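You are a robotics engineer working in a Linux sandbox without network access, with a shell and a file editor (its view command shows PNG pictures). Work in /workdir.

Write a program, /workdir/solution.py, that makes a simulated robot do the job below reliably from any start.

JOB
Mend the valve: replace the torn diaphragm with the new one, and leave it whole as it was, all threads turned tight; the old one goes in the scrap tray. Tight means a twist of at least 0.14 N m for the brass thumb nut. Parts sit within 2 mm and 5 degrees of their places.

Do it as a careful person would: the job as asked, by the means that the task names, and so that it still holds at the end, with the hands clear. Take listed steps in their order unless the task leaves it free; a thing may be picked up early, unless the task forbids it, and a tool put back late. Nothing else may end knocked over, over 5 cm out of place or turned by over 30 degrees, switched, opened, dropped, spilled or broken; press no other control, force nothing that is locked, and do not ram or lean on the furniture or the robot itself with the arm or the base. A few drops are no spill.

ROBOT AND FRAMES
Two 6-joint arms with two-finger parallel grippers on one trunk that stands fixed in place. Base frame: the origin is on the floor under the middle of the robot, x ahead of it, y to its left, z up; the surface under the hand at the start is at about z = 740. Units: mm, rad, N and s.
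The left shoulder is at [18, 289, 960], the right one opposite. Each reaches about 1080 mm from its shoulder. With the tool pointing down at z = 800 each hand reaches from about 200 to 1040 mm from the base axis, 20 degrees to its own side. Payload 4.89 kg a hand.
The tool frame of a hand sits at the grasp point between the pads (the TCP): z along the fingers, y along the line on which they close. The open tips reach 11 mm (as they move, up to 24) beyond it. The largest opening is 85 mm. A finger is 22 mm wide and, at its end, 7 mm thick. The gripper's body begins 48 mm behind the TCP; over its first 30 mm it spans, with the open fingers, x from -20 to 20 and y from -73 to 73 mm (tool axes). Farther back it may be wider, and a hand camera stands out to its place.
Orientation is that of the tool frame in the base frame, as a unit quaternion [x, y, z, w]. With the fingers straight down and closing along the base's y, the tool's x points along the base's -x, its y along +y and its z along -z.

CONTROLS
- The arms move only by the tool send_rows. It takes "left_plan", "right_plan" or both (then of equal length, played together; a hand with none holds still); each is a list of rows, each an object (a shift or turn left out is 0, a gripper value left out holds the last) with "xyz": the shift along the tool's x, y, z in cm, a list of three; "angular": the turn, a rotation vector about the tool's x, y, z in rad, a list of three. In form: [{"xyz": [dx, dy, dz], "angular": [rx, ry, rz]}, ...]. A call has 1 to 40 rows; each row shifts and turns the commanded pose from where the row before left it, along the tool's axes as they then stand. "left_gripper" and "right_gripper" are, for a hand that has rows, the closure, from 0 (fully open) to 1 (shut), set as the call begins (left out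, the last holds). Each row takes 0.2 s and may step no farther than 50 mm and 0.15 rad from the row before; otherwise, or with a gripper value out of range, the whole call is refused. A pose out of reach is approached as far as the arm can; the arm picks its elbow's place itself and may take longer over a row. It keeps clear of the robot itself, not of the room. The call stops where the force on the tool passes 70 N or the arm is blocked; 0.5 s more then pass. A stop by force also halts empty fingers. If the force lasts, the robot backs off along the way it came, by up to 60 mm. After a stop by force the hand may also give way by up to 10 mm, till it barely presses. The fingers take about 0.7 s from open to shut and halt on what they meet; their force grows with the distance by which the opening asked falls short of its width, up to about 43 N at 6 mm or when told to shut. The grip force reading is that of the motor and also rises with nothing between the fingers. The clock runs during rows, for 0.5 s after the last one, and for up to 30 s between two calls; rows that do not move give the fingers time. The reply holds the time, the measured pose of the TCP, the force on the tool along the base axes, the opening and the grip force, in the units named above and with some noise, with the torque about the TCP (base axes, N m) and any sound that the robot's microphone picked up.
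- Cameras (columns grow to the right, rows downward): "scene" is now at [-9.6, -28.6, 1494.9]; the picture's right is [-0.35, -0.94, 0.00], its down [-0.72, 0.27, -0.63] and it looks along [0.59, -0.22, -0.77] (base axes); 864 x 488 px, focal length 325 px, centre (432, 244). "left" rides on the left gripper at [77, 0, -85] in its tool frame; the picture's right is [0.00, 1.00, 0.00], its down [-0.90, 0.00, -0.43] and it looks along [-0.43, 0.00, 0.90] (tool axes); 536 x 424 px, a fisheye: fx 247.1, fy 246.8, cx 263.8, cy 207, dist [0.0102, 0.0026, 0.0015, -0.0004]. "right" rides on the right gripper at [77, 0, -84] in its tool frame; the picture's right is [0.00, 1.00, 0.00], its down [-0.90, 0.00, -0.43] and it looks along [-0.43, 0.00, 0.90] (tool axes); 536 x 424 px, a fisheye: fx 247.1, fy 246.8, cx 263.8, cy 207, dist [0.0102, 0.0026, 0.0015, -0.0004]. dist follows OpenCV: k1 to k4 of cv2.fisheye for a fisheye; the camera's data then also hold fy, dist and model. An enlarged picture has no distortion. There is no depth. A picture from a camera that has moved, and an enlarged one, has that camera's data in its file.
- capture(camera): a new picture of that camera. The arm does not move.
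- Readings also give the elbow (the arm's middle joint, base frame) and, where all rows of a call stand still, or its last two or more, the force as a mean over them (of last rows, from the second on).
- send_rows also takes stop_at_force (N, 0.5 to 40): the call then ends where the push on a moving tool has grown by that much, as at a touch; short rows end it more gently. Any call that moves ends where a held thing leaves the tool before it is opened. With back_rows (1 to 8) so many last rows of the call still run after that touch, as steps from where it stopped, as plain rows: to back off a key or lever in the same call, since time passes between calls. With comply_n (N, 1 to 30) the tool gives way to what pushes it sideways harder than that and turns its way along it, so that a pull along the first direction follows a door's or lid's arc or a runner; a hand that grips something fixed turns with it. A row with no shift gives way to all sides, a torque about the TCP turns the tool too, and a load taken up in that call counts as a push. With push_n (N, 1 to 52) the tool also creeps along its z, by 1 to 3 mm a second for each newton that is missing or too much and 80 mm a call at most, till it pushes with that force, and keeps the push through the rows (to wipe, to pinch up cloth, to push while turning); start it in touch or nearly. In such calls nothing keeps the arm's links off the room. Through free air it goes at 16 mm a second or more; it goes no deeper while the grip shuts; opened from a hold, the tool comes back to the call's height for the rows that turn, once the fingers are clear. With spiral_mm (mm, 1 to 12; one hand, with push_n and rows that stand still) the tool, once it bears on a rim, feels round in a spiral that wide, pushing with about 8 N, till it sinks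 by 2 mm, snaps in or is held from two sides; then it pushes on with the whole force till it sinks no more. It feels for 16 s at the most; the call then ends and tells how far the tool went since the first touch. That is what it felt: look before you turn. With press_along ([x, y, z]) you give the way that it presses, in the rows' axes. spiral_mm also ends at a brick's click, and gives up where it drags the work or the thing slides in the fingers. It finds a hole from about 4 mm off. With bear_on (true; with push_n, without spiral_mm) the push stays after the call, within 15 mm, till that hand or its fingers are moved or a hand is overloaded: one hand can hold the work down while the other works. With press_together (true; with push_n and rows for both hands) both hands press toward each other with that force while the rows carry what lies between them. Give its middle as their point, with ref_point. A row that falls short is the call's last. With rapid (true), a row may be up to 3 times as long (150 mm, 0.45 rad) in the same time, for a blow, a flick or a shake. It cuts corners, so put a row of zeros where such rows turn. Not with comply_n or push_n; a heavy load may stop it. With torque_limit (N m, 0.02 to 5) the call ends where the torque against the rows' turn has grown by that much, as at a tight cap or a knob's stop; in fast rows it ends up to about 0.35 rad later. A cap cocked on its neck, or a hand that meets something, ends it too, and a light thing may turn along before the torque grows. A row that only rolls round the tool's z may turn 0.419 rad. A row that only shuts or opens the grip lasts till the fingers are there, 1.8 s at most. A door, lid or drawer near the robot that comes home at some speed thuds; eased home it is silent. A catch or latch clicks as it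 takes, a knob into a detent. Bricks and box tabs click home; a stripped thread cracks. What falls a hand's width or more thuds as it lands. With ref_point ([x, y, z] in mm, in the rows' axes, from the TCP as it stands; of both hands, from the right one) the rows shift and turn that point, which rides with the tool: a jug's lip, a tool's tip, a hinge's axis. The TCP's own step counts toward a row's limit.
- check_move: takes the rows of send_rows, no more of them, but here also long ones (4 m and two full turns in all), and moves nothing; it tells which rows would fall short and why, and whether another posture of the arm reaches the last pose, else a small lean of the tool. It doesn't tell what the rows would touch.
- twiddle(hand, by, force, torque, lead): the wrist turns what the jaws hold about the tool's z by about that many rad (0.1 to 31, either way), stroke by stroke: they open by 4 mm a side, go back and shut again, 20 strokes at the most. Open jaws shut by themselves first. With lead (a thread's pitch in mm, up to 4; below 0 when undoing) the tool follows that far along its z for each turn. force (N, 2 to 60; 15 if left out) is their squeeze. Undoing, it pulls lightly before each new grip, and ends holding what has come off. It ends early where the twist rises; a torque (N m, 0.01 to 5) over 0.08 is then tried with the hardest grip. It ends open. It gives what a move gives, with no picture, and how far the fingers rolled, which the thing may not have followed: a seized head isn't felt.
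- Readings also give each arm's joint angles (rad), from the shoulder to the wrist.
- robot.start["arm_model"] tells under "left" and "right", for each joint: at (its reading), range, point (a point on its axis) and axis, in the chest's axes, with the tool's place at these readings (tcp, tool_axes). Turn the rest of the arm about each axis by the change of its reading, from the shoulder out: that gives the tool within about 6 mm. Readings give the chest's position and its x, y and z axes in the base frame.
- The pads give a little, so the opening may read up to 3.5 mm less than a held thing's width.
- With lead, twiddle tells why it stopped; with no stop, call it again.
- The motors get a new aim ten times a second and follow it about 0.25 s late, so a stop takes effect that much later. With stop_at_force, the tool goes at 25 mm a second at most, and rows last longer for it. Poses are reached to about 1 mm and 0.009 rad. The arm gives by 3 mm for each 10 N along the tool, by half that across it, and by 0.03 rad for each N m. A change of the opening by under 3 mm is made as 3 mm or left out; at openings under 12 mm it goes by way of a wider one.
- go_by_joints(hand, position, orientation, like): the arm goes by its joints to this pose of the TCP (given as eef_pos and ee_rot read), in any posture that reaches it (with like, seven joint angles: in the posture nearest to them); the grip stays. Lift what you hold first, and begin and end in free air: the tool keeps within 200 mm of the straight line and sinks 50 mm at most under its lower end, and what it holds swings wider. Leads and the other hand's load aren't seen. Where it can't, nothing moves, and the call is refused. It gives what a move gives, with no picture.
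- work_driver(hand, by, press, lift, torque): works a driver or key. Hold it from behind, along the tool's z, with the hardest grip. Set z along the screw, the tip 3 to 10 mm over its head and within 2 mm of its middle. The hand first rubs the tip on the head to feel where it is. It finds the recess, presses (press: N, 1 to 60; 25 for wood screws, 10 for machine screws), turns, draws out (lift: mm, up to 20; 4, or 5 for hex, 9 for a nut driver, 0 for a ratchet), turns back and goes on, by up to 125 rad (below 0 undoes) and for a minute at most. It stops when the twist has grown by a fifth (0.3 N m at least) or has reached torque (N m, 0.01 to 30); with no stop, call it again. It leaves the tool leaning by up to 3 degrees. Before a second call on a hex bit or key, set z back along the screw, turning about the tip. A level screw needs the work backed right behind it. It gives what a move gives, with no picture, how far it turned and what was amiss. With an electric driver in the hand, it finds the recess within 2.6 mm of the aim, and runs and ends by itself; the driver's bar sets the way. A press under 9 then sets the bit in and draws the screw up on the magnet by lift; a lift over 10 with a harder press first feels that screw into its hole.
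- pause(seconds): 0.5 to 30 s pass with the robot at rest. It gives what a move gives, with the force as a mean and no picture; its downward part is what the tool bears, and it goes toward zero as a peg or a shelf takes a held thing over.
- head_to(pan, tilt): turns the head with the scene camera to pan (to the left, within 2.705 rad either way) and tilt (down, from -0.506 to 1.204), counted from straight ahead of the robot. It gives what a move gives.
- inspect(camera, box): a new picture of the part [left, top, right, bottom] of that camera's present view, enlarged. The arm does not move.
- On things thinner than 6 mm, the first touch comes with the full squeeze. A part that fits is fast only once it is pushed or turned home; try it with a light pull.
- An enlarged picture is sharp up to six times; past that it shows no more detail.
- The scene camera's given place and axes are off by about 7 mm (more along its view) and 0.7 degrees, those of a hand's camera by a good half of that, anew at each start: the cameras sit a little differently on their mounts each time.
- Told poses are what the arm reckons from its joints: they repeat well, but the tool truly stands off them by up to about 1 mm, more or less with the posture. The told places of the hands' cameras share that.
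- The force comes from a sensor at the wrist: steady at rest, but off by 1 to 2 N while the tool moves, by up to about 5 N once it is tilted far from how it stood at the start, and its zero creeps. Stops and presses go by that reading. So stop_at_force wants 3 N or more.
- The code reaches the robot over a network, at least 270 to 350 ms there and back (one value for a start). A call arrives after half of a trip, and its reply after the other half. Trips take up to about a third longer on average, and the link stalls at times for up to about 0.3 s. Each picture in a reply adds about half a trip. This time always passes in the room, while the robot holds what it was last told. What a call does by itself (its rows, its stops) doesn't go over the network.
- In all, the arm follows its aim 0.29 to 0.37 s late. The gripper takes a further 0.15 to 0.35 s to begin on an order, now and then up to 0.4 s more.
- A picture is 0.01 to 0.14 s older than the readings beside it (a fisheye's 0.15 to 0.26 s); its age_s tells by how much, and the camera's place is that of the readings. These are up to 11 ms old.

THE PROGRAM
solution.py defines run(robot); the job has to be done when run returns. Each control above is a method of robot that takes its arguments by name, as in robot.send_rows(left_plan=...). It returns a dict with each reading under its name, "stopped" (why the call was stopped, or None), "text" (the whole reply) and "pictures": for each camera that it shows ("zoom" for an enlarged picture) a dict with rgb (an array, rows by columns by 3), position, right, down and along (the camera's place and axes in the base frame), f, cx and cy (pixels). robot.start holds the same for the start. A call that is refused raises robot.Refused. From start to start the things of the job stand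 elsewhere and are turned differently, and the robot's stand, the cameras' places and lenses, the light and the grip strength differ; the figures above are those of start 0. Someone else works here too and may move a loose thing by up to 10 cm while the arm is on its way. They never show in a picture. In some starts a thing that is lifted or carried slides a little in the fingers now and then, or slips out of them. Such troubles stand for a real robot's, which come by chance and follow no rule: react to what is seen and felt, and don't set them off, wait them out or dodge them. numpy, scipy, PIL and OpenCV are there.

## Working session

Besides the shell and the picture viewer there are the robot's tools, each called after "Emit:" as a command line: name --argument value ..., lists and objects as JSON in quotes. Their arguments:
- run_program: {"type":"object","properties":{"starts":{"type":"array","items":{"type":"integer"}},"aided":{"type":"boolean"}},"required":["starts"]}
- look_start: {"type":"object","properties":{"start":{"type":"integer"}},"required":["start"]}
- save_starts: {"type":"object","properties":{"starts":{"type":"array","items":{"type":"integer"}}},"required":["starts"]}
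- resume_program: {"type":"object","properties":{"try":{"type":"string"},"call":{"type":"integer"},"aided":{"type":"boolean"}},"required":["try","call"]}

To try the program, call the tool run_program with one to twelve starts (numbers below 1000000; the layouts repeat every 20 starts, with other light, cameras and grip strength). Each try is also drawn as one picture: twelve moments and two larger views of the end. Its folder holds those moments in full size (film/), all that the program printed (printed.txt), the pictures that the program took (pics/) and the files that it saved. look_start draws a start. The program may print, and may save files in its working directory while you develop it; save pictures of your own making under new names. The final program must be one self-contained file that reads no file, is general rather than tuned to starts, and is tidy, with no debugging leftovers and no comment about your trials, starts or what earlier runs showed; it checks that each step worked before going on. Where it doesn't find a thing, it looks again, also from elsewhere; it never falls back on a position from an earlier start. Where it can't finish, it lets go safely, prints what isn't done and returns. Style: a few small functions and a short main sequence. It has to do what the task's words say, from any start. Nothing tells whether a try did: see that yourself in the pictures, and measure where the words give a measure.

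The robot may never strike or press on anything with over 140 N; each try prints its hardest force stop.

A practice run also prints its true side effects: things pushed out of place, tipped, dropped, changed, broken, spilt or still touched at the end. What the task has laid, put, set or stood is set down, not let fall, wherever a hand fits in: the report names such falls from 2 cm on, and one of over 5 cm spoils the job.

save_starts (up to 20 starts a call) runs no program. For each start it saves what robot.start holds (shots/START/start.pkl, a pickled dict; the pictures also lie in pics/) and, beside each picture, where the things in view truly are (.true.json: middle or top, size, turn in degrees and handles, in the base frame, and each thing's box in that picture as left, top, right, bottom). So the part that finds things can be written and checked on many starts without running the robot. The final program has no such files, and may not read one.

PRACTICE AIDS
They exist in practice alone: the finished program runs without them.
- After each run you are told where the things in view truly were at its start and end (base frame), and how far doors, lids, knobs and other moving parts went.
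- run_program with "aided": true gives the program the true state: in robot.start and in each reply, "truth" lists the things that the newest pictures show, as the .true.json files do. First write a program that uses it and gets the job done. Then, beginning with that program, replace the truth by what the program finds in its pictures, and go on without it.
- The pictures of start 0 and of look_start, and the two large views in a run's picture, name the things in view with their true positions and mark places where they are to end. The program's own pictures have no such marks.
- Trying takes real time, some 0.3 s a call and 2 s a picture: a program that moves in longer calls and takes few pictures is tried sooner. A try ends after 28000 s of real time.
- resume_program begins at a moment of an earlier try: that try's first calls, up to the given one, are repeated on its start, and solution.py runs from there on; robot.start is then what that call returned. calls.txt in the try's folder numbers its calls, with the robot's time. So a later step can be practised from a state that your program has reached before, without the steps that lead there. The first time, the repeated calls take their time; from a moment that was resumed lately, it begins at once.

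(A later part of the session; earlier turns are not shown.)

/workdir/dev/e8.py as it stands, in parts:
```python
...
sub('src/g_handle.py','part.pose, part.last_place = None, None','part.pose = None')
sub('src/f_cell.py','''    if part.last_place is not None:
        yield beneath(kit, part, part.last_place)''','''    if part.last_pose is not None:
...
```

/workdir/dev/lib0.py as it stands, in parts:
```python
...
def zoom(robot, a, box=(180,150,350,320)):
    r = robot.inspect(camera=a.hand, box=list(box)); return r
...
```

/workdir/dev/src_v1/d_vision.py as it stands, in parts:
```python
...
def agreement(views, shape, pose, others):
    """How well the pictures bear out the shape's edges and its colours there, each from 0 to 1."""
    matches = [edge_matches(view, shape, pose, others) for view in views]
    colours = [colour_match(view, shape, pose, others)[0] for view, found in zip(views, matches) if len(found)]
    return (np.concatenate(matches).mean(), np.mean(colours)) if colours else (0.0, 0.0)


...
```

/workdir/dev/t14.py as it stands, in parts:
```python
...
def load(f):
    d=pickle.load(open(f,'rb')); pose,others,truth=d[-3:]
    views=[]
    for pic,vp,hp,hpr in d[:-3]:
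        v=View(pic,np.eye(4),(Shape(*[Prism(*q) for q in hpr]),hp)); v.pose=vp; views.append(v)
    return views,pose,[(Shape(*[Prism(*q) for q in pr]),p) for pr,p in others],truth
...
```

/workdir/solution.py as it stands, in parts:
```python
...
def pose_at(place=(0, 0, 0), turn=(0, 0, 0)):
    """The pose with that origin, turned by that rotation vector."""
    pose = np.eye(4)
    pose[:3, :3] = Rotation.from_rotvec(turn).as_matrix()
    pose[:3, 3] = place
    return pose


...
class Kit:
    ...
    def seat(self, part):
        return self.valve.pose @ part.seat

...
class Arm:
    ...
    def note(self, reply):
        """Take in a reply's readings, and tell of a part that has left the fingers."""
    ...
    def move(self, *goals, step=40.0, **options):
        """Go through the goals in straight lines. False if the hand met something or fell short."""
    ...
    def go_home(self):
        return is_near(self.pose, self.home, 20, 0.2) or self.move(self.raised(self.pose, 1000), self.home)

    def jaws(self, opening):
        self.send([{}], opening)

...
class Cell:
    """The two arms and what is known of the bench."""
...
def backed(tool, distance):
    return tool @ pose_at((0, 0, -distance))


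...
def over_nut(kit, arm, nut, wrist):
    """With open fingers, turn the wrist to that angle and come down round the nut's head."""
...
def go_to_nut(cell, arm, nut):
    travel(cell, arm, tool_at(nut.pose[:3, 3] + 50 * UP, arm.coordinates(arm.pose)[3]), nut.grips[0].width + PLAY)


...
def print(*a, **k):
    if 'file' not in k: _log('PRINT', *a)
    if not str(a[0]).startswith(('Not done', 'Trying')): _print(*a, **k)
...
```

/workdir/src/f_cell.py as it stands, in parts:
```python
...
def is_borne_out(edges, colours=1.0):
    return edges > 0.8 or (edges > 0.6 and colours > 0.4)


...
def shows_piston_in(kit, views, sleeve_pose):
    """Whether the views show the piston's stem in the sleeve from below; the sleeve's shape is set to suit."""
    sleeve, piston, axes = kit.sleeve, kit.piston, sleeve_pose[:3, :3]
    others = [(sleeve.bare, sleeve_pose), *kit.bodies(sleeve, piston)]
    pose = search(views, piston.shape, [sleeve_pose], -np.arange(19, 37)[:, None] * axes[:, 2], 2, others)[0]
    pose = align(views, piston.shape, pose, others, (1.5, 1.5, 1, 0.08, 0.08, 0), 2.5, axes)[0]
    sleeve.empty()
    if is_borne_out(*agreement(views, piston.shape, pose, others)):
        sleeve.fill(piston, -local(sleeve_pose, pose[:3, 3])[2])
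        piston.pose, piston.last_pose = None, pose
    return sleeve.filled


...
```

```bash
cd /workdir && cat src/h_job.py; cat build.sh
```

```text
# ---------------------------------------------------------------- the job

def find_valve(cell):
    """Find the valve and set up both cameras on it."""
    kit = cell.kit
    whole = kit.whole_valve()
    find_standing(cell, [whole], BENCH_MIDDLE, least=0.48)
    if whole.pose is None:
        raise Trouble("the valve is nowhere to be seen")
    for arm in reversed(cell.arms):
        calibrate(cell, arm, whole)
    kit.valve.pose = whole.pose
    for part in kit.stack:
        part.pose = kit.seat(part)


def look_round(cell):
    """Find what stands round the valve."""
    kit = cell.kit
    find_standing(cell, [kit.leaflet, kit.tray, kit.rest], kit.valve.place)
    if kit.tray.pose is None:
        raise Trouble("the scrap tray is nowhere to be seen")
    find_part(cell, kit.new)


def take_off(cell, part):
    bring(cell, part, park, is_off_valve, cell.arms)


def throw_away(cell, part):
    arms = sorted(cell.arms, key=lambda arm: gap(arm.base, cell.kit.tray.place))
    bring(cell, part, scrap, is_scrapped, arms)


def put_in(cell, part):
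    bring(cell, part, fit, is_seated, cell.arms)


def look_into(cell, cylinder):
    """See that the sleeve still stands on the piston in the cylinder; if not, find it and set it aside."""
    kit = cell.kit
    bring(cell, cylinder, park, is_upright, cell.arms)
    if kit.riders:
        if confirm(kit, kit.sleeve, close_looks(cell, cell.arms[0], carried(cylinder.pose, 30 * UP), 22, (0.9, -0.9))):
            return
        kit.spill()
    bring(cell, kit.sleeve, park, stands_aside, cell.arms)


def is_in_or_waiting(kit, sleeve):
    return is_seated(kit, sleeve) if has_piston(kit) else stands_aside(kit, sleeve)


def put_on_piston(cell, sleeve):
    """Put the sleeve in, on the piston or with it; should the two come apart, the piston goes in first."""
    for _ in range(4):
        bring(cell, sleeve, fit, is_in_or_waiting, cell.arms)
        if has_piston(cell.kit):
            return
        put_in(cell, cell.kit.piston)
    raise Stuck("the piston does not stay in its place")


def withdraw(cell):
    """Set down what a hand still holds, and take both hands away from the bench."""
    for arm in cell.arms:
        with suppress(Trouble, Stuck):
            if arm.load:
                back_off(cell)
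                park(cell, arm)
        with suppress(Trouble):
            if arm.load:
                arm.move(shifted(arm.pose, (BENCH - arm.pose[2, 3]) * UP), step=4, stop_at_force=4)
                arm.let_go(arm.width + PLAY)
        arm.go_home()


def plan(kit):
    """The leaflet's steps backwards, and then forwards with the new diaphragm."""
    return ([(take_off, part) for part in (*kit.nuts, kit.cover, kit.cylinder)]
            + [(look_into, kit.cylinder)]
            + [(take_off, part) for part in (kit.piston, kit.guide, kit.pad)]
            + [(throw_away, kit.old)]
            + [(put_in, part) for part in (kit.new, kit.pad, kit.guide, kit.cylinder)]
            + [(look_into, kit.cylinder), (put_in, kit.piston), (put_on_piston, kit.sleeve), (put_in, kit.cover)]
            + [(step, nut) for step in (screw_on, tighten) for nut in kit.nuts])


def persist(cell, step, *things):
    """Do a step, and begin it anew if it goes wrong."""
    for _ in range(3):
        try:
            return step(cell, *things)
        except Trouble as trouble:
            print(f"Trying again: {trouble}.")
            back_off(cell)
    raise Stuck("the same step went wrong three times")


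def run(robot):
    cell = Cell(robot)
    steps = plan(cell.kit)
    try:
        persist(cell, find_valve)
        persist(cell, look_round)
        while steps:
            persist(cell, *steps[0])
            steps.pop(0)
        print("The valve is mended.")
    except (Trouble, Stuck, robot.Refused) as trouble:
        print(f"Stopped: {trouble}.")
        for step, part in steps:
            print(f"Not done: {step.__name__.replace('_', ' ')} the {part.name}.")
    withdraw(cell)
#!/bin/bash
# build.sh [extra files...]  -> solution.py
cd /workdir; cat src/*.py "$@" > solution.py; python3 -m py_compile solution.py && wc -l solution.py
```

```bash
cd /workdir && python3 - <<'E'
import re
p='src/f_cell.py'
s=open(p).read()
a="    if is_borne_out(*agreement(views, piston.shape, pose, others)):\n        sleeve.fill"
b="    if is_borne_out(agreement(views, piston.shape, pose, others)[0]):\n        sleeve.fill"
assert s.count(a)==1
open(p,'w').write(s.replace(a,b))
E
ls runs | tail -5; cat dev/l.sh; dev/l.sh runs/044_start223 160 | tail -60
```

```text
043_start220
043_start221
043_start222
043_start223
044_start223
#!/bin/bash
# l.sh RUNDIR [width]: compact log
sed -E 's/ +/ /g; s/ [0-9]+s [0-9]+r\]/]/; s/\[ /[/g' /workdir/runs/$1/log.txt | grep -vE "stroke (1|-1) |pull |call send_rows.*(torque|changed)" | cut -c1-${2:-170}sed: can't read /workdir/runs/runs/044_start223/log.txt: No such file or directory
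```

```bash
cd /workdir && ./build.sh && awk 'length>120' solution.py | head; python3 -m pyflakes solution.py 2>&1 | head; grep -n "open(\|pickle\|imwrite\|truth" solution.py; cp solution.py dev/final_v2.py
```

```text
1661 solution.py
python3.13: No module named pyflakes
```

```bash
cd /workdir && dev/l.sh 044_start223 160 | tail -50; cat runs/044_start223/printed.txt | tail
```

```text
[9] confirm stroke sleeve 2 at [665.65 1.79 853.26] tilt 0.4 yaw -0.5 | err [347.65 10.79 103.26] tilt 90 yaw 3.0 False agree [0.41 0.06] ov2
[21] piston in False 3 [0.32 0.38] 0.0 at [673.77 -2.43 848.46] tilt 88.0 yaw -130.4 | err [3.77 -3.43 3.46] tilt 0 yaw -95.0
[21] piston in False 3 [0.22 0.33] 0.0 at [662. 6.96 853.18] tilt 92.5 yaw -40.4 | err [-8. 5.96 8.18] tilt 0 yaw -95.0
[21] recognise stroke sleeve [671.03 0.58 853.76] None agree [0.49 0.03] ov5
[39] piston in False 3 [0.24 0.11] 0.0 at [318.92 -0.98 750.11] tilt 93.1 yaw 34.7
[39] piston in False 3 [0.23 0.07] 0.0 at [318.32 -19.65 749.86] tilt 93.5 yaw 60.4
[39] recognise stroke sleeve [312.13 -11.05 750.32] at [318.68 -9.33 751.04] tilt 89.8 yaw 16.8 | err [0.68 -0.33 1.04] tilt 90 yaw 3.0 agree [0.95 0.76] ov8
[39] grasp stroke sleeve left [319.58 -29.5 765.31] [-87.44 60. -0. ] 22
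[43] confirm stroke sleeve 1 at [318.86 -10.03 751.04] tilt 89.8 yaw -87.0 | err [0.86 -1.03 1.04] tilt 90 yaw 3.0 True agree [0.99 1. ] ov9
[45] take stroke sleeve [-0.78 0. 25.57] lean -30.1 o 20.5
[51] piston in False 1 [0.17 0.14] 0.0 at [591.39 100.51 784.72] tilt 5.4 yaw -86.8 | err [-78.61 99.51 -60.28] tilt 0 yaw -95.0
[51] hold stroke sleeve [-1.84 0. 25.74] lean -30.1 err [0.46 -0.15 1.49] tilt 1 yaw 70.0 True agree [0.17 0.14] ov10
[53] lower stroke sleeve 0.30 xy [-0.85 -0.92] F [-2.5 -1.2 2.1]
[68] piston in False 3 [0.28 0.12] 0.0 at [590.66 98.71 741.7 ] tilt 1.2 yaw 166.0 | err [-79.34 97.71 -103.3 ] tilt 0 yaw -95.0
[68] piston in False 3 [0.16 0.08] 0.0 at [590.25 99.34 769.28] tilt 177.3 yaw -151.4 | err [-79.75 98.34 -75.72] tilt 0 yaw -95.0
[68] recognise stroke sleeve [589.47 99.01 750.76] at [590.32 99.39 750.53] tilt 0.3 yaw 164.5 | err [0.32 0.39 1.53] tilt 0 yaw 70.0 agree [0.94 0.89] ov13
[68] ===== look_into air cylinder at [671.03 -4.92 838.26] tilt 0.0 yaw -0.1 | err [0.03 0.08 1.26] tilt 0 yaw -90.0
[81] recognise piston [671.04 0.58 846.26] at [671.24 0.78 845.7 ] tilt 0.5 yaw -10.2 | err [1.24 -0.22 0.7 ] tilt 0 yaw -95.0 agree [0.9 0.9] ov16
[81] ===== put_in piston at [671.24 0.78 845.7 ] tilt 0.5 yaw -10.2 | err [1.24 -0.22 0.7 ] tilt 0 yaw -95.0
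[81] grasp stroke sleeve left [590.32 99.39 775.88] [-15. 0. 0.] 22
[85] confirm stroke sleeve 1 at [590.46 99.45 750.53] tilt 0.0 yaw -1.7 | err [0.46 0.45 1.53] tilt 0 yaw 70.0 True agree [0.96 0.85] ov17
[87] take stroke sleeve [0.29 -0. 25.37] lean 0.3 o 22.0
[93] piston in False 1 [0.54 0.52] 0.0 at [669.81 0.85 873.1 ] tilt 1.0 yaw -0.1 | err [-0.19 -0.15 28.1 ] tilt 0 yaw -95.0
[93] hold stroke sleeve [0.22 -0. 25.97] lean -0.2 err [0.33 0.28 0.27] tilt 0 yaw 72.0 True agree [0.54 0.52] ov18
[97] lower stroke sleeve -0.64 xy [0.47 -0.24] F [1.6 -1.3 2.8]
[97] inserted at [670.58 0.05 853.38] tilt 0.0 yaw -0.2 | err [0.58 0.05 1.38] tilt 0 yaw 72.0
[107] confirm stroke sleeve 2 at [670.22 0.43 853.29] tilt 0.4 yaw -2.0 | err [0.22 0.43 1.29] tilt 0 yaw 72.0 True agree [0.96 0.83] ov20
[107] ===== put_on_piston stroke sleeve at [670.22 0.43 853.29] tilt 0.4 yaw -2.0 | err [0.22 0.43 1.29] tilt 0 yaw 72.0
[107] grasp cover left [590.62 -119.92 763.61] [-0.14 0. 0. ] 56
[111] confirm cover 1 at [590.79 -120.32 751.13] tilt 0.0 yaw -0.1 | err [0.79 -0.32 1.13] tilt 0 yaw -90.0 True agree [1. 0.99] ov21
[113] take cover [0.27 -0. 12.67] lean -0.2 o 56.0
[119] hold cover [0.65 0. 12.92] lean -0.2 err [1.18 -0.58 1.34] tilt 0 yaw -90.0 True agree [0.94 0.99] ov22
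[123] lower cover -0.45 xy [0.01 -0.33] F [-0.7 0.1 8.8]
[123] inserted at [670.58 0.05 863.13] tilt 0.0 yaw -0.2 | err [0.58 0.05 1.13] tilt 0 yaw -90.0
[133] confirm cover 2 at [670.92 -0.13 863.35] tilt 0.1 yaw -0.4 | err [0.92 -0.13 1.35] tilt 0 yaw -90.0 True agree [0.98 0.8 ] ov24
[133] ===== put_in cover at [670.92 -0.13 863.35] tilt 0.1 yaw -0.4 | err [0.92 -0.13 1.35] tilt 0 yaw -90.0
[133] end
```

Emit:
run_program --starts '[1012,1013,1014,1015,1016,1017,1018,1019,1020,1021,1022,1023]' --aided false

```text
start 1012: the program ran to its end; ended at 1304 s after 632 calls; force stops 0; side effects: none; picture: runs/045_start1012/film.png
truly, at the start (base frame, mm): new diaphragm middle [609.0, 278.0, 747.0], turned 38.0 degrees; guide plate middle [670.0, 150.0, 816.0], turned -90.0 degrees; air cylinder middle [670.0, 144.0, 837.0], turned -90.0 degrees; valve cover middle [670.0, 150.0, 862.0], turned -90.0 degrees; brass thumb nut middle [651.0, 169.0, 879.0], turned -90.0 degrees; brass thumb nut middle [689.0, 131.0, 879.0], turned -90.0 degrees; scrap top [720.0, -150.0, 744.0], turned -90.0 degrees; scrap tray middle [720.0, -150.0, 757.0], turned -90.0 degrees
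truly, at the end (base frame, mm): guide plate middle [670.0, 150.0, 816.0], turned -90.0 degrees; air cylinder middle [671.0, 145.0, 837.0], turned -90.0 degrees; valve cover middle [670.0, 150.0, 862.0], turned -90.0 degrees; brass thumb nut middle [651.0, 169.0, 879.0], turned 90.0 degrees; brass thumb nut middle [689.0, 131.0, 879.0], turned 51.0 degrees; torn diaphragm middle [719.0, -150.0, 751.0], turned -90.0 degrees; scrap top [720.0, -150.0, 744.0], turned -90.0 degrees
Trying again: the guide plate slipped out of the fingers.
The valve is mended.

start 1013: the program ran to its end; ended at 1350 s after 625 calls; force stops 0; side effects: none; picture: runs/045_start1013/film.png
truly, at the start (base frame, mm): new diaphragm middle [731.0, -85.0, 747.0], turned 53.0 degrees; guide plate middle [720.0, 50.0, 816.0], turned -90.0 degrees; air cylinder middle [720.0, 44.0, 837.0], turned -90.0 degrees; valve cover middle [720.0, 50.0, 862.0], turned -90.0 degrees; brass thumb nut middle [701.0, 69.0, 879.0], turned -90.0 degrees; brass thumb nut middle [739.0, 31.0, 879.0], turned -90.0 degrees; scrap top [770.0, -250.0, 744.0], turned -90.0 degrees; scrap tray middle [770.0, -250.0, 757.0], turned -90.0 degrees
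truly, at the end (base frame, mm): guide plate middle [720.0, 49.0, 816.0], turned -90.0 degrees; air cylinder middle [721.0, 45.0, 837.0], turned -90.0 degrees; valve cover middle [720.0, 49.0, 862.0], turned -90.0 degrees; brass thumb nut middle [701.0, 69.0, 879.0], turned 80.0 degrees; brass thumb nut middle [739.0, 31.0, 879.0], turned 59.0 degrees; torn diaphragm middle [769.0, -250.0, 751.0], turned -90.0 degrees; scrap top [770.0, -250.0, 744.0], turned -90.0 degrees
Trying again: the cover slipped out of the fingers.
The valve is mended.

start 1014: the program ran to its end; ended at 1257 s after 605 calls; force stops 0; side effects: none; picture: runs/045_start1014/film.png
truly, at the start (base frame, mm): new diaphragm middle [566.0, 192.0, 747.0], turned -17.0 degrees; guide plate middle [670.0, 50.0, 816.0], turned -90.0 degrees; air cylinder middle [670.0, 44.0, 837.0], turned -90.0 degrees; valve cover middle [670.0, 50.0, 862.0], turned -90.0 degrees; brass thumb nut middle [651.0, 69.0, 879.0], turned -90.0 degrees; brass thumb nut middle [689.0, 31.0, 879.0], turned -90.0 degrees; scrap top [720.0, -250.0, 744.0], turned -90.0 degrees; scrap tray middle [720.0, -250.0, 757.0], turned -90.0 degrees
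truly, at the end (base frame, mm): guide plate middle [670.0, 50.0, 816.0], turned -90.0 degrees; air cylinder middle [671.0, 45.0, 837.0], turned -90.0 degrees; valve cover middle [671.0, 50.0, 862.0], turned -90.0 degrees; brass thumb nut middle [651.0, 69.0, 879.0], turned 77.0 degrees; brass thumb nut middle [689.0, 31.0, 879.0], turned 71.0 degrees; torn diaphragm middle [719.0, -250.0, 751.0], turned -90.0 degrees; scrap top [720.0, -250.0, 744.0], turned -90.0 degrees
The valve is mended.

start 1015: the program ran to its end; ended at 1433 s after 687 calls; force stops 0; side effects: none; picture: runs/045_start1015/film.png
truly, at the start (base frame, mm): new diaphragm middle [609.0, 109.0, 747.0], turned -36.0 degrees; guide plate middle [720.0, 50.0, 816.0], turned -90.0 degrees; air cylinder middle [720.0, 44.0, 837.0], turned -90.0 degrees; valve cover middle [720.0, 50.0, 862.0], turned -90.0 degrees; brass thumb nut middle [701.0, 69.0, 879.0], turned -90.0 degrees; brass thumb nut middle [739.0, 31.0, 879.0], turned -90.0 degrees; scrap top [770.0, -250.0, 744.0], turned -90.0 degrees; scrap tray middle [770.0, -250.0, 757.0], turned -90.0 degrees
truly, at the end (base frame, mm): guide plate middle [720.0, 49.0, 816.0], turned -90.0 degrees; air cylinder middle [720.0, 44.0, 837.0], turned -90.0 degrees; valve cover middle [720.0, 49.0, 862.0], turned -90.0 degrees; brass thumb nut middle [701.0, 69.0, 879.0], turned 72.0 degrees; brass thumb nut middle [739.0, 31.0, 879.0], turned 78.0 degrees; torn diaphragm middle [770.0, -249.0, 751.0], turned -91.0 degrees; scrap top [770.0, -250.0, 744.0], turned -90.0 degrees
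Trying again: the thrust pad slipped out of the fingers.
Trying again: the fingers missed the thrust pad.
Trying again: the cover slipped out of the fingers.
The valve is mended.

start 1016: the program ran to its end; ended at 1272 s after 602 calls; force stops 0; side effects: none; picture: runs/045_start1016/film.png
truly, at the start (base frame, mm): new diaphragm middle [543.0, 153.0, 747.0], turned -70.0 degrees; guide plate middle [620.0, 0.0, 816.0], turned -90.0 degrees; air cylinder middle [620.0, -6.0, 837.0], turned -90.0 degrees; valve cover middle [620.0, 0.0, 862.0], turned -90.0 degrees; brass thumb nut middle [601.0, 19.0, 879.0], turned -90.0 degrees; brass thumb nut middle [639.0, -19.0, 879.0], turned -90.0 degrees; scrap top [670.0, -300.0, 744.0], turned -90.0 degrees; scrap tray middle [670.0, -300.0, 757.0], turned -90.0 degrees
truly, at the end (base frame, mm): guide plate middle [620.0, 1.0, 816.0], turned -90.0 degrees; air cylinder middle [620.0, -5.0, 837.0], turned -90.0 degrees; valve cover middle [620.0, 0.0, 862.0], turned -90.0 degrees; brass thumb nut middle [601.0, 19.0, 879.0], turned 77.0 degrees; brass thumb nut middle [639.0, -19.0, 879.0], turned 69.0 degrees; torn diaphragm middle [671.0, -299.0, 751.0], turned -91.0 degrees; scrap top [670.0, -300.0, 744.0], turned -90.0 degrees
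The valve is mended.

start 1017: the program ran to its end; ended at 1545 s after 697 calls; force stops 0; side effects: none; picture: runs/045_start1017/film.png
truly, at the start (base frame, mm): new diaphragm middle [735.0, -40.0, 747.0], turned -40.0 degrees; guide plate middle [620.0, 0.0, 816.0], turned -90.0 degrees; air cylinder middle [620.0, -6.0, 837.0], turned -90.0 degrees; valve cover middle [620.0, 0.0, 862.0], turned -90.0 degrees; brass thumb nut middle [601.0, 19.0, 879.0], turned -90.0 degrees; brass thumb nut middle [639.0, -19.0, 879.0], turned -90.0 degrees; scrap top [670.0, -300.0, 744.0], turned -90.0 degrees; scrap tray middle [670.0, -300.0, 757.0], turned -90.0 degrees
truly, at the end (base frame, mm): guide plate middle [620.0, 0.0, 816.0], turned -90.0 degrees; air cylinder middle [620.0, -6.0, 837.0], turned -90.0 degrees; valve cover middle [620.0, -1.0, 862.0], turned -90.0 degrees; brass thumb nut middle [601.0, 19.0, 879.0], turned 72.0 degrees; brass thumb nut middle [639.0, -19.0, 879.0], turned 74.0 degrees; torn diaphragm middle [670.0, -299.0, 751.0], turned -90.0 degrees; scrap top [670.0, -300.0, 744.0], turned -90.0 degrees
Trying again: the fingers missed the thrust pad.
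The valve is mended.

start 1018: the program ran to its end; ended at 1215 s after 606 calls; force stops 0; side effects: none; picture: runs/045_start1018/film.png
truly, at the start (base frame, mm): new diaphragm middle [647.0, 279.0, 747.0], turned 115.0 degrees; guide plate middle [720.0, 100.0, 816.0], turned -90.0 degrees; air cylinder middle [720.0, 94.0, 837.0], turned -90.0 degrees; valve cover middle [720.0, 100.0, 862.0], turned -90.0 degrees; brass thumb nut middle [701.0, 119.0, 879.0], turned -90.0 degrees; brass thumb nut middle [739.0, 81.0, 879.0], turned -90.0 degrees; scrap top [770.0, -200.0, 744.0], turned -90.0 degrees
truly, at the end (base frame, mm): guide plate middle [720.0, 99.0, 816.0], turned -90.0 degrees; air cylinder middle [720.0, 95.0, 837.0], turned -90.0 degrees; valve cover middle [721.0, 100.0, 862.0], turned -90.0 degrees; brass thumb nut middle [701.0, 119.0, 879.0], turned 75.0 degrees; brass thumb nut middle [739.0, 81.0, 879.0], turned 56.0 degrees; torn diaphragm middle [769.0, -201.0, 751.0], turned -91.0 degrees; scrap top [770.0, -200.0, 744.0], turned -90.0 degrees
The valve is mended.

start 1019: the program ran to its end; ended at 1507 s after 687 calls; force stops 0; side effects: none; picture: runs/045_start1019/film.png
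truly, at the start (base frame, mm): new diaphragm middle [483.0, -54.0, 747.0], turned -87.0 degrees; guide plate middle [620.0, 0.0, 816.0], turned -90.0 degrees; air cylinder middle [620.0, -6.0, 837.0], turned -90.0 degrees; valve cover middle [620.0, 0.0, 862.0], turned -90.0 degrees; brass thumb nut middle [601.0, 19.0, 879.0], turned -90.0 degrees; brass thumb nut middle [639.0, -19.0, 879.0], turned -90.0 degrees; scrap top [670.0, -300.0, 744.0], turned -90.0 degrees; scrap tray middle [670.0, -300.0, 757.0], turned -90.0 degrees; leaflet middle [863.0, 48.0, 873.0], turned -105.0 degrees
truly, at the end (base frame, mm): guide plate middle [620.0, 0.0, 816.0], turned -90.0 degrees; air cylinder middle [620.0, -5.0, 837.0], turned -90.0 degrees; valve cover middle [620.0, 0.0, 862.0], turned -90.0 degrees; brass thumb nut middle [601.0, 19.0, 879.0], turned 75.0 degrees; brass thumb nut middle [639.0, -19.0, 879.0], turned 15.0 degrees; torn diaphragm middle [669.0, -300.0, 751.0], turned -90.0 degrees; scrap top [670.0, -300.0, 744.0], turned -90.0 degrees
The valve is mended.

start 1020: the program ran to its end; ended at 1304 s after 605 calls; force stops 0; side effects: none; picture: runs/045_start1020/film.png
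truly, at the start (base frame, mm): new diaphragm middle [648.0, 33.0, 747.0], turned 39.0 degrees; guide plate middle [570.0, -50.0, 816.0], turned -90.0 degrees; air cylinder middle [570.0, -56.0, 837.0], turned -90.0 degrees; valve cover middle [570.0, -50.0, 862.0], turned -90.0 degrees; brass thumb nut middle [551.0, -31.0, 879.0], turned -90.0 degrees; brass thumb nut middle [589.0, -69.0, 879.0], turned -90.0 degrees; scrap top [620.0, -350.0, 744.0], turned -90.0 degrees; scrap tray middle [620.0, -350.0, 757.0], turned -90.0 degrees; leaflet middle [826.0, -26.0, 873.0], turned -98.0 degrees
truly, at the end (base frame, mm): guide plate middle [570.0, -50.0, 816.0], turned -89.0 degrees; air cylinder middle [570.0, -55.0, 837.0], turned -90.0 degrees; valve cover middle [571.0, -50.0, 862.0], turned -90.0 degrees; brass thumb nut middle [551.0, -31.0, 879.0], turned 70.0 degrees; brass thumb nut middle [589.0, -69.0, 879.0], turned 34.0 degrees; torn diaphragm middle [620.0, -350.0, 751.0], turned -90.0 degrees; scrap top [620.0, -350.0, 744.0], turned -90.0 degrees
The valve is mended.

start 1021: the program ran to its end; ended at 1272 s after 606 calls; force stops 0; side effects: none; picture: runs/045_start1021/film.png
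truly, at the start (base frame, mm): new diaphragm middle [673.0, 139.0, 747.0], turned 79.0 degrees; guide plate middle [770.0, 50.0, 816.0], turned -90.0 degrees; air cylinder middle [770.0, 44.0, 837.0], turned -90.0 degrees; valve cover middle [770.0, 50.0, 862.0], turned -90.0 degrees; brass thumb nut middle [751.0, 69.0, 879.0], turned -90.0 degrees; brass thumb nut middle [789.0, 31.0, 879.0], turned -90.0 degrees; scrap top [820.0, -250.0, 744.0], turned -90.0 degrees
truly, at the end (base frame, mm): guide plate middle [770.0, 49.0, 816.0], turned -90.0 degrees; air cylinder middle [770.0, 45.0, 837.0], turned -90.0 degrees; valve cover middle [770.0, 49.0, 862.0], turned -90.0 degrees; brass thumb nut middle [751.0, 69.0, 879.0], turned 71.0 degrees; brass thumb nut middle [789.0, 31.0, 879.0], turned 56.0 degrees; torn diaphragm middle [819.0, -251.0, 751.0], turned -90.0 degrees; scrap top [821.0, -250.0, 744.0], turned -90.0 degrees
The valve is mended.

start 1022: the program ran to its end; ended at 1226 s after 602 calls; force stops 0; side effects: none; picture: runs/045_start1022/film.png
truly, at the start (base frame, mm): new diaphragm middle [530.0, 147.0, 747.0], turned 53.0 degrees; guide plate middle [620.0, -50.0, 816.0], turned -90.0 degrees; air cylinder middle [620.0, -56.0, 837.0], turned -90.0 degrees; valve cover middle [620.0, -50.0, 862.0], turned -90.0 degrees; brass thumb nut middle [601.0, -31.0, 879.0], turned -90.0 degrees; brass thumb nut middle [639.0, -69.0, 879.0], turned -90.0 degrees; scrap top [670.0, -350.0, 744.0], turned -90.0 degrees; scrap tray middle [670.0, -350.0, 757.0], turned -90.0 degrees; leaflet middle [909.0, 29.0, 873.0], turned -93.0 degrees
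truly, at the end (base frame, mm): guide plate middle [620.0, -49.0, 816.0], turned -90.0 degrees; air cylinder middle [619.0, -56.0, 837.0], turned -90.0 degrees; valve cover middle [620.0, -50.0, 862.0], turned -90.0 degrees; brass thumb nut middle [601.0, -31.0, 879.0], turned 59.0 degrees; brass thumb nut middle [639.0, -69.0, 879.0], turned 65.0 degrees; torn diaphragm middle [670.0, -350.0, 751.0], turned -90.0 degrees; scrap top [670.0, -350.0, 744.0], turned -90.0 degrees
The valve is mended.

start 1023: the program ran to its end; ended at 1232 s after 604 calls; force stops 0; side effects: none; picture: runs/045_start1023/film.png
truly, at the start (base frame, mm): new diaphragm middle [639.0, 114.0, 747.0], turned -178.0 degrees; guide plate middle [670.0, 0.0, 816.0], turned -90.0 degrees; air cylinder middle [670.0, -6.0, 837.0], turned -90.0 degrees; valve cover middle [670.0, 0.0, 862.0], turned -90.0 degrees; brass thumb nut middle [651.0, 19.0, 879.0], turned -90.0 degrees; brass thumb nut middle [689.0, -19.0, 879.0], turned -90.0 degrees; scrap top [720.0, -300.0, 744.0], turned -90.0 degrees; scrap tray middle [720.0, -300.0, 757.0], turned -90.0 degrees
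truly, at the end (base frame, mm): guide plate middle [670.0, 0.0, 816.0], turned -92.0 degrees; air cylinder middle [670.0, -6.0, 837.0], turned -90.0 degrees; valve cover middle [670.0, -1.0, 862.0], turned -90.0 degrees; brass thumb nut middle [651.0, 19.0, 879.0], turned 77.0 degrees; brass thumb nut middle [689.0, -19.0, 879.0], turned 71.0 degrees; torn diaphragm middle [720.0, -299.0, 751.0], turned -90.0 degrees; scrap top [720.0, -300.0, 744.0], turned -90.0 degrees
The valve is mended.
```

```bash
cd /workdir; ls runs/045_start1019; head -c 1500 runs/045_start1019/calls.txt; echo; for d in runs/045_*; do echo $d $(grep -ci crack $d/calls.txt) $(grep -ci thud $d/calls.txt) $(grep -c twiddle $d/calls.txt); done; grep twiddle runs/045_start1019/calls.txt runs/045_start1020/calls.txt runs/045_start1012/calls.txt | cut -c1-400
```

```text
calls.txt
film
film.png
pics
printed.txt
solution.py
1 2.5 s send_rows
2 4.7 s send_rows
3 5.9 s send_rows
4 6.3 s capture
5 9.3 s send_rows
6 10.6 s send_rows
7 11.0 s capture
8 41.0 s send_rows
9 45.2 s send_rows
10 46.5 s send_rows
11 46.8 s capture
12 47.5 s inspect
13 49.8 s send_rows
14 51.1 s send_rows
15 51.5 s capture
16 52.0 s inspect
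17 56.9 s send_rows
18 58.2 s send_rows
19 58.5 s capture
20 59.1 s inspect
21 67.3 s send_rows
22 68.5 s send_rows
23 69.0 s capture
24 69.5 s inspect
25 72.9 s send_rows
26 74.2 s send_rows
27 74.6 s capture
28 75.2 s inspect
29 81.9 s send_rows
30 86.1 s send_rows
31 87.4 s send_rows
32 87.8 s capture
33 88.4 s inspect
34 90.8 s send_rows
35 92.0 s send_rows
36 92.4 s capture
37 93.0 s inspect
38 98.0 s send_rows
39 99.2 s send_rows
40 99.6 s capture
41 100.2 s inspect
42 108.4 s send_rows
43 109.6 s send_rows
44 110.2 s capture
45 110.7 s inspect
46 114.0 s send_rows
47 115.3 s send_rows
48 115.7 s capture
49 116.3 s inspect
50 121.9 s send_rows
51 123.2 s send_rows
52 123.5 s capture
53 126.6 s send_rows
54 127.8 s send_rows
55 128.2 s capture
56 144.7 s send_rows
57 146.0 s send_rows
58 146.4 s capture
59 149.4 s send_rows
60 150.6 s send_rows
61 151.0 s capture
62 157.7 s send_rows
63 158.9 s send_rows
64 159.2 s capture
65 159.8 s inspect
66 164.7 s send_rows
67 166.0 s send_rows
68 166.4 s capture
69 167.0 s inspect
70 171.9 s send_rows
71 173.2 s send_rows
72 173.5 s capture
73 174.1 s inspect
74 190.2 s send_rows
75 191.4 s send_rows
76 191.8 s capture
77 192.4 s inspect
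78 19
runs/045_start1012 0 0 2
runs/045_start1013 0 0 2
runs/045_start1014 0 0 2
runs/045_start1015 0 0 2
runs/045_start1016 0 0 2
runs/045_start1017 0 0 2
runs/045_start1018 0 0 2
runs/045_start1019 0 0 2
runs/045_start1020 0 0 2
runs/045_start1021 0 0 2
runs/045_start1022 0 0 2
runs/045_start1023 0 0 2
runs/045_start1019/calls.txt:678 1478.3 s twiddle
runs/045_start1019/calls.txt:684 1499.4 s twiddle
runs/045_start1020/calls.txt:596 1271.8 s twiddle
runs/045_start1020/calls.txt:602 1296.9 s twiddle
runs/045_start1012/calls.txt:622 1273.3 s twiddle
runs/045_start1012/calls.txt:629 1297.7 s twiddle
```

View /workdir/runs/045_start1019/film.png

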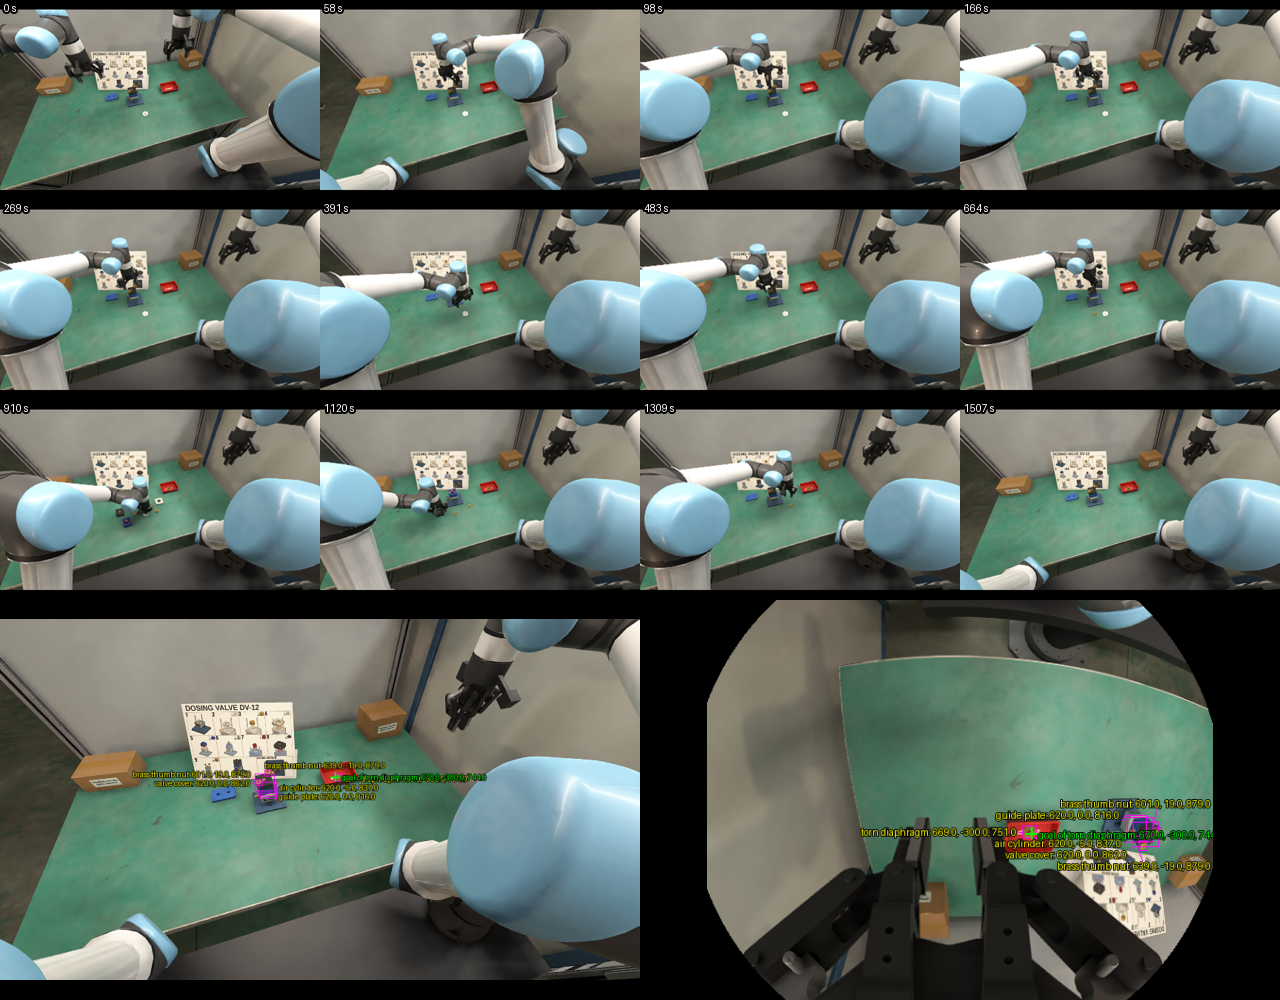

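```bash
cd /workdir && cat dev/s_tq.py | head -60; ls runs/045_start1019/pics | grep -c png; ls runs/045_start1019/pics | grep -v json | tr '\n' ' ' | cut -c1-3000; echo; ls runs/045_start1017/pics | grep -v json | grep zoom | tr '\n' ' '; cat dev/sheet.py
```

```text
def _scenario(robot):
    cell=_resume(robot,'/workdir/runs/023_start7/state_502.pkl')
    kit=cell.kit; arm=cell.arms[0]
    def probe(nut,way,n):
        go_to_nut(cell,arm,nut); over_nut(kit,arm,nut,0); 
        m0=robot.pause(seconds=1)['left_moment'][2]
        arm.jaws(0); out=[]
        for k in range(n):
            r=robot.send_rows(left_plan=[{'angular':[0,0,way*0.035]},{},{}]); arm.note(r); y=_truth(nut,nut.place)
            out.append((round(r['left_moment'][2]-m0,2),y['yaw'] if y else None))
        _log('probe',nut.name,way,out)
        arm.jaws(34); arm.move(backed(arm.pose,40))
    a,b=kit.nuts
    probe(a,1,6); tighten(cell,a); probe(a,1,12)
    tighten(cell,b); probe(b,-1,24); tighten(cell,b); probe(b,1,50)
194
000_left.png 000_right.png 000_scene.png 005_left.png 008_left.png 015_right.png 016_zoom.png 019_right.png 020_zoom.png 025_right.png 026_zoom.png 030_right.png 031_zoom.png 035_right.png 036_zoom.png 042_left.png 043_zoom.png 046_left.png 048_zoom.png 052_left.png 053_zoom.png 057_left.png 058_zoom.png 062_left.png 063_zoom.png 067_left.png 070_left.png 074_left.png 077_left.png 081_left.png 082_zoom.png 086_left.png 087_zoom.png 090_left.png 091_zoom.png 095_left.png 096_zoom.png 099_left.png 100_zoom.png 104_left.png 105_zoom.png 109_left.png 110_zoom.png 113_left.png 114_zoom.png 118_left.png 119_zoom.png 123_left.png 124_zoom.png 128_left.png 129_zoom.png 133_left.png 134_zoom.png 138_left.png 142_right.png 143_zoom.png 147_right.png 148_zoom.png 151_right.png 152_zoom.png 157_left.png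 158_zoom.png 161_left.png 162_zoom.png 166_left.png 167_zoom.png 171_left.png 172_zoom.png 175_left.png 176_zoom.png 179_left.png 180_zoom.png 185_left.png 186_zoom.png 242_left.png 243_left.png 244_zoom.png 250_left.png 251_zoom.png 256_left.png 257_zoom.png 319_left.png 320_left.png 321_zoom.png 327_left.png 328_zoom.png 332_left.png 333_zoom.png 341_left.png 342_left.png 343_zoom.png 349_left.png 350_zoom.png 353_left.png 354_zoom.png 362_left.png 363_left.png 364_zoom.png 370_left.png 371_zoom.png 374_left.png 375_zoom.png 378_left.png 379_zoom.png 383_left.png 384_zoom.png 391_left.png 392_left.png 393_zoom.png 399_left.png 400_zoom.png 404_left.png 405_zoom.png 413_left.png 414_left.png 415_zoom.png 421_left.png 422_zoom.png 426_right.png 427_zoom.png 434_right.png 435_zoom.png 436_right.png 437_zoom.png 443_right.png 444_zoom.png 448_left.png 449_zoom.png 457_left.png 458_zoom.png 466_left.png 467_zoom.png 470_left.png 471_zoom.png 475_left.png 476_zoom.png 484_left.png 485_zoom.png 494_left.png 495_zoom.png 498_left.png 499_zoom.png 503_left.png 504_zoom.png 512_left.png 513_zoom.png 523_left.png 524_zoom.png 527_left.png 528_zoom.png 532_left.png 533_zoom.png 541_left.png 542_zoom.png 551_left.png 552_zoom.png 555_left.png 556_zoom.png 559_left.png 560_zoom.png 563_left.png 564_zoom.png 567_left.png 568_zoom.png 576_left.png 577_zoom.png 586_left.png 587_zoom.png 590_left.png 591_zoom.png 594_left.png 595_zoom.png 603_left.png 604_zoom.png 612_left.png 613_zoom.png 616_left.png 617_zoom.png 654_left.png 655_zoom.png 658_left.png 659_zoom.png 663_left.png 664_zoom.png 671_left.png 672_zoom.png 680_left.png 681_zoom.png 684_left.png 685_zoom.png 722_left.png 723_zoom.png 727_left.png 728_zoom.png 

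016_zoom.png 021_zoom.png 026_zoom.png 031_zoom.png 036_zoom.png 043_zoom.png 048_zoom.png 053_zoom.png 058_zoom.png 063_zoom.png 082_zoom.png 087_zoom.png 091_zoom.png 098_zoom.png 103_zoom.png 108_zoom.png 113_zoom.png 117_zoom.png 122_zoom.png 127_zoom.png 132_zoom.png 137_zoom.png 145_zoom.png 149_zoom.png 155_zoom.png 161_zoom.png 219_zoom.png 227_zoom.png 232_zoom.png 290_zoom.png 297_zoom.png 302_zoom.png 312_zoom.png 319_zoom.png 325_zoom.png 334_zoom.png 341_zoom.png 346_zoom.png 350_zoom.png 355_zoom.png 364_zoom.png 372_zoom.png 377_zoom.png 386_zoom.png 394_zoom.png 399_zoom.png 406_zoom.png 408_zoom.png 416_zoom.png 421_zoom.png 429_zoom.png 439_zoom.png 443_zoom.png 448_zoom.png 456_zoom.png 461_zoom.png 465_zoom.png 475_zoom.png 479_zoom.png 484_zoom.png 488_zoom.png 496_zoom.png 507_zoom.png 511_zoom.png 516_zoom.png 524_zoom.png 536_zoom.png 540_zoom.png 544_zoom.png 552_zoom.png 563_zoom.png 567_zoom.png 571_zoom.png 575_zoom.png 579_zoom.png 587_zoom.png 598_zoom.png 602_zoom.png 606_zoom.png 614_zoom.png 623_zoom.png 628_zoom.png 666_zoom.png 670_zoom.png 674_zoom.png 682_zoom.png 692_zoom.png 696_zoom.png 734_zoom.png 738_zoom.png import sys
from PIL import Image, ImageDraw
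# usage: sheet.py out cols scale files...
out, cols, scale = sys.argv[1], int(sys.argv[2]), float(sys.argv[3])
ims=[Image.open(f).convert('RGB') for f in sys.argv[4:]]
ims=[i.resize((int(i.width*scale),int(i.height*scale)),Image.LANCZOS) if scale!=1 else i for i in ims]
w=max(i.width for i in ims); h=max(i.height for i in ims)
rows=(len(ims)+cols-1)//cols
W=Image.new('RGB',(w*cols,h*rows))
for k,i in enumerate(ims):
    ImageDraw.Draw(i).text((3,3),sys.argv[4+k].split('/')[-1],fill=(255,0,255))
    W.paste(i,((k%cols)*w,(k//cols)*h))
W.save('/workdir/pics/'+out)
```

```bash
cd /workdir && P=runs/045_start1019/pics; python3 - <<'E'
import glob
from PIL import Image, ImageDraw
def sheet(out,files,cols,sz):
    rows=(len(files)+cols-1)//cols
    W=Image.new('RGB',(sz*cols,sz*rows))
    for k,f in enumerate(files):
        i=Image.open(f).convert('RGB').resize((sz,sz),Image.LANCZOS)
        ImageDraw.Draw(i).text((3,3),f.split('/')[-1],fill=(255,0,255))
        W.paste(i,((k%cols)*sz,(k//cols)*sz))
    W.save('/workdir/pics/'+out)
f=sorted(glob.glob('runs/045_start1019/pics/*zoom.png'))
sheet('a.png',[x for x in f if int(x.split('/')[-1][:3])<190],8,170)
f=sorted(glob.glob('runs/045_start1017/pics/*zoom.png'))
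sheet('b.png',[x for x in f if 370<int(x.split('/')[-1][:3])<545],7,200)
E
```

```text
(no output)
```

View /workdir/pics/a.png

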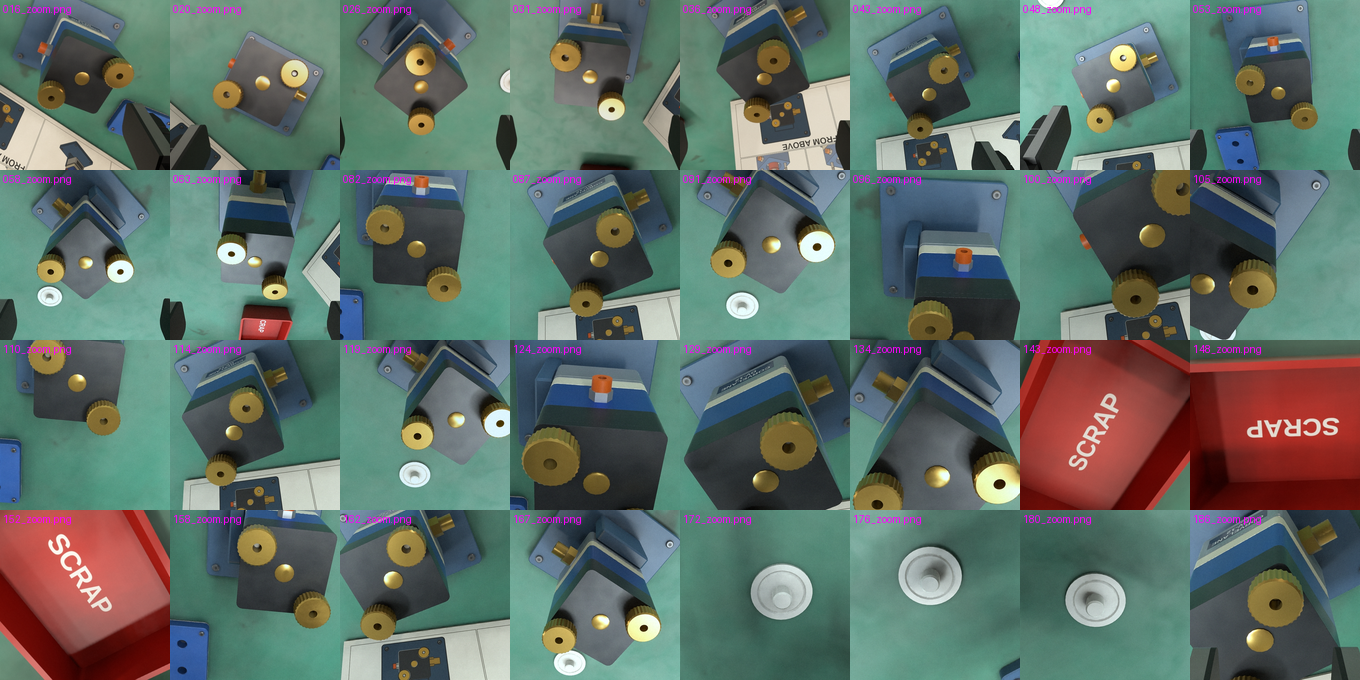

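View /workdir/pics/b.png

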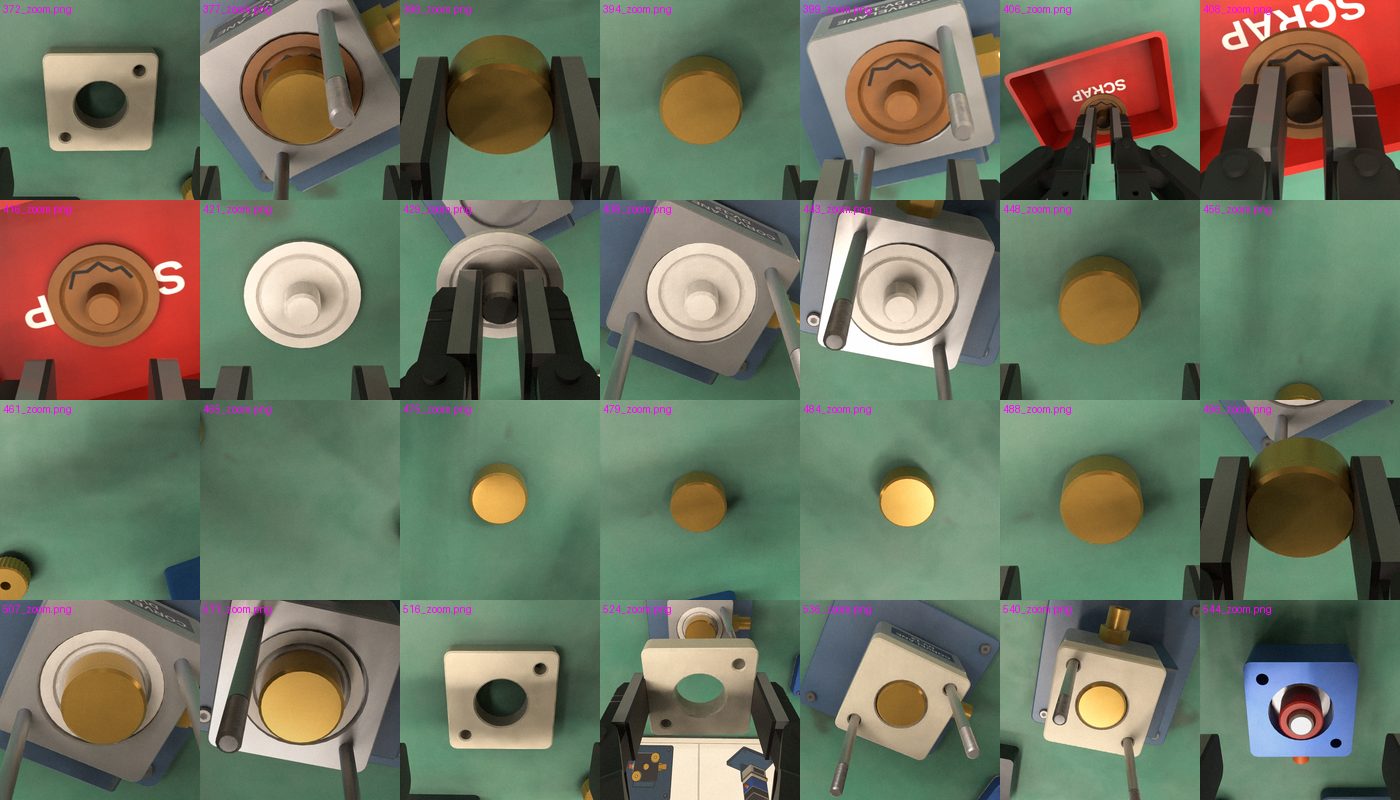

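```bash
cd /workdir && cat > dev/s_probe.py <<'E'


def run(robot):
    print("START TEXT:", robot.start["text"][:900])
    start = dict(robot.start)
    class R:
        def __getattr__(self, k): return getattr(robot, k)
    r = R()
    pics = dict(start.get("pictures") or {})
    for name in ("left", "right"):
        reply = robot.capture(camera=name)
        pics[name] = reply["pictures"][name]
    start["pictures"] = pics
    if "arm_model" not in start:
        import pickle
        start["arm_model"] = pickle.load(open("/workdir/shots/0/start.pkl", "rb"))["arm_model"]
    start.setdefault("chest position", [0, 0, 960])
    r.start = start
    cell = Cell(r)
    kit, arm = cell.kit, cell.arms[0]
    here = arm.pose[:3, 3]
    kit.valve.pose = pose_at((here[0] - 19, here[1] + 19, 741))
    for part in kit.stack:
        part.pose = kit.seat(part)
    arm.jaws(34); arm.move(backed(arm.pose, 40))
    for nut in reversed(kit.nuts):
        go_to_nut(cell, arm, nut); over_nut(kit, arm, nut, 0)
        m0 = robot.pause(seconds=1)["left_moment"][2]
        arm.jaws(0); out = []
        for k in range(10):
            reply = robot.send_rows(left_plan=[{"angular": [0, 0, 0.03]}, {}, {}]); arm.note(reply)
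            out.append(round(reply["left_moment"][2] - m0, 2))
            if abs(out[-1]) > 0.26:
                break
        print(nut.name, "twist against further tightening, steps of 1.7 deg:", out, reply.get("heard"))
        arm.jaws(34); arm.move(backed(arm.pose, 40))
    arm.go_home()
E
./build.sh dev/s_probe.py
```

```text
1698 solution.py
```

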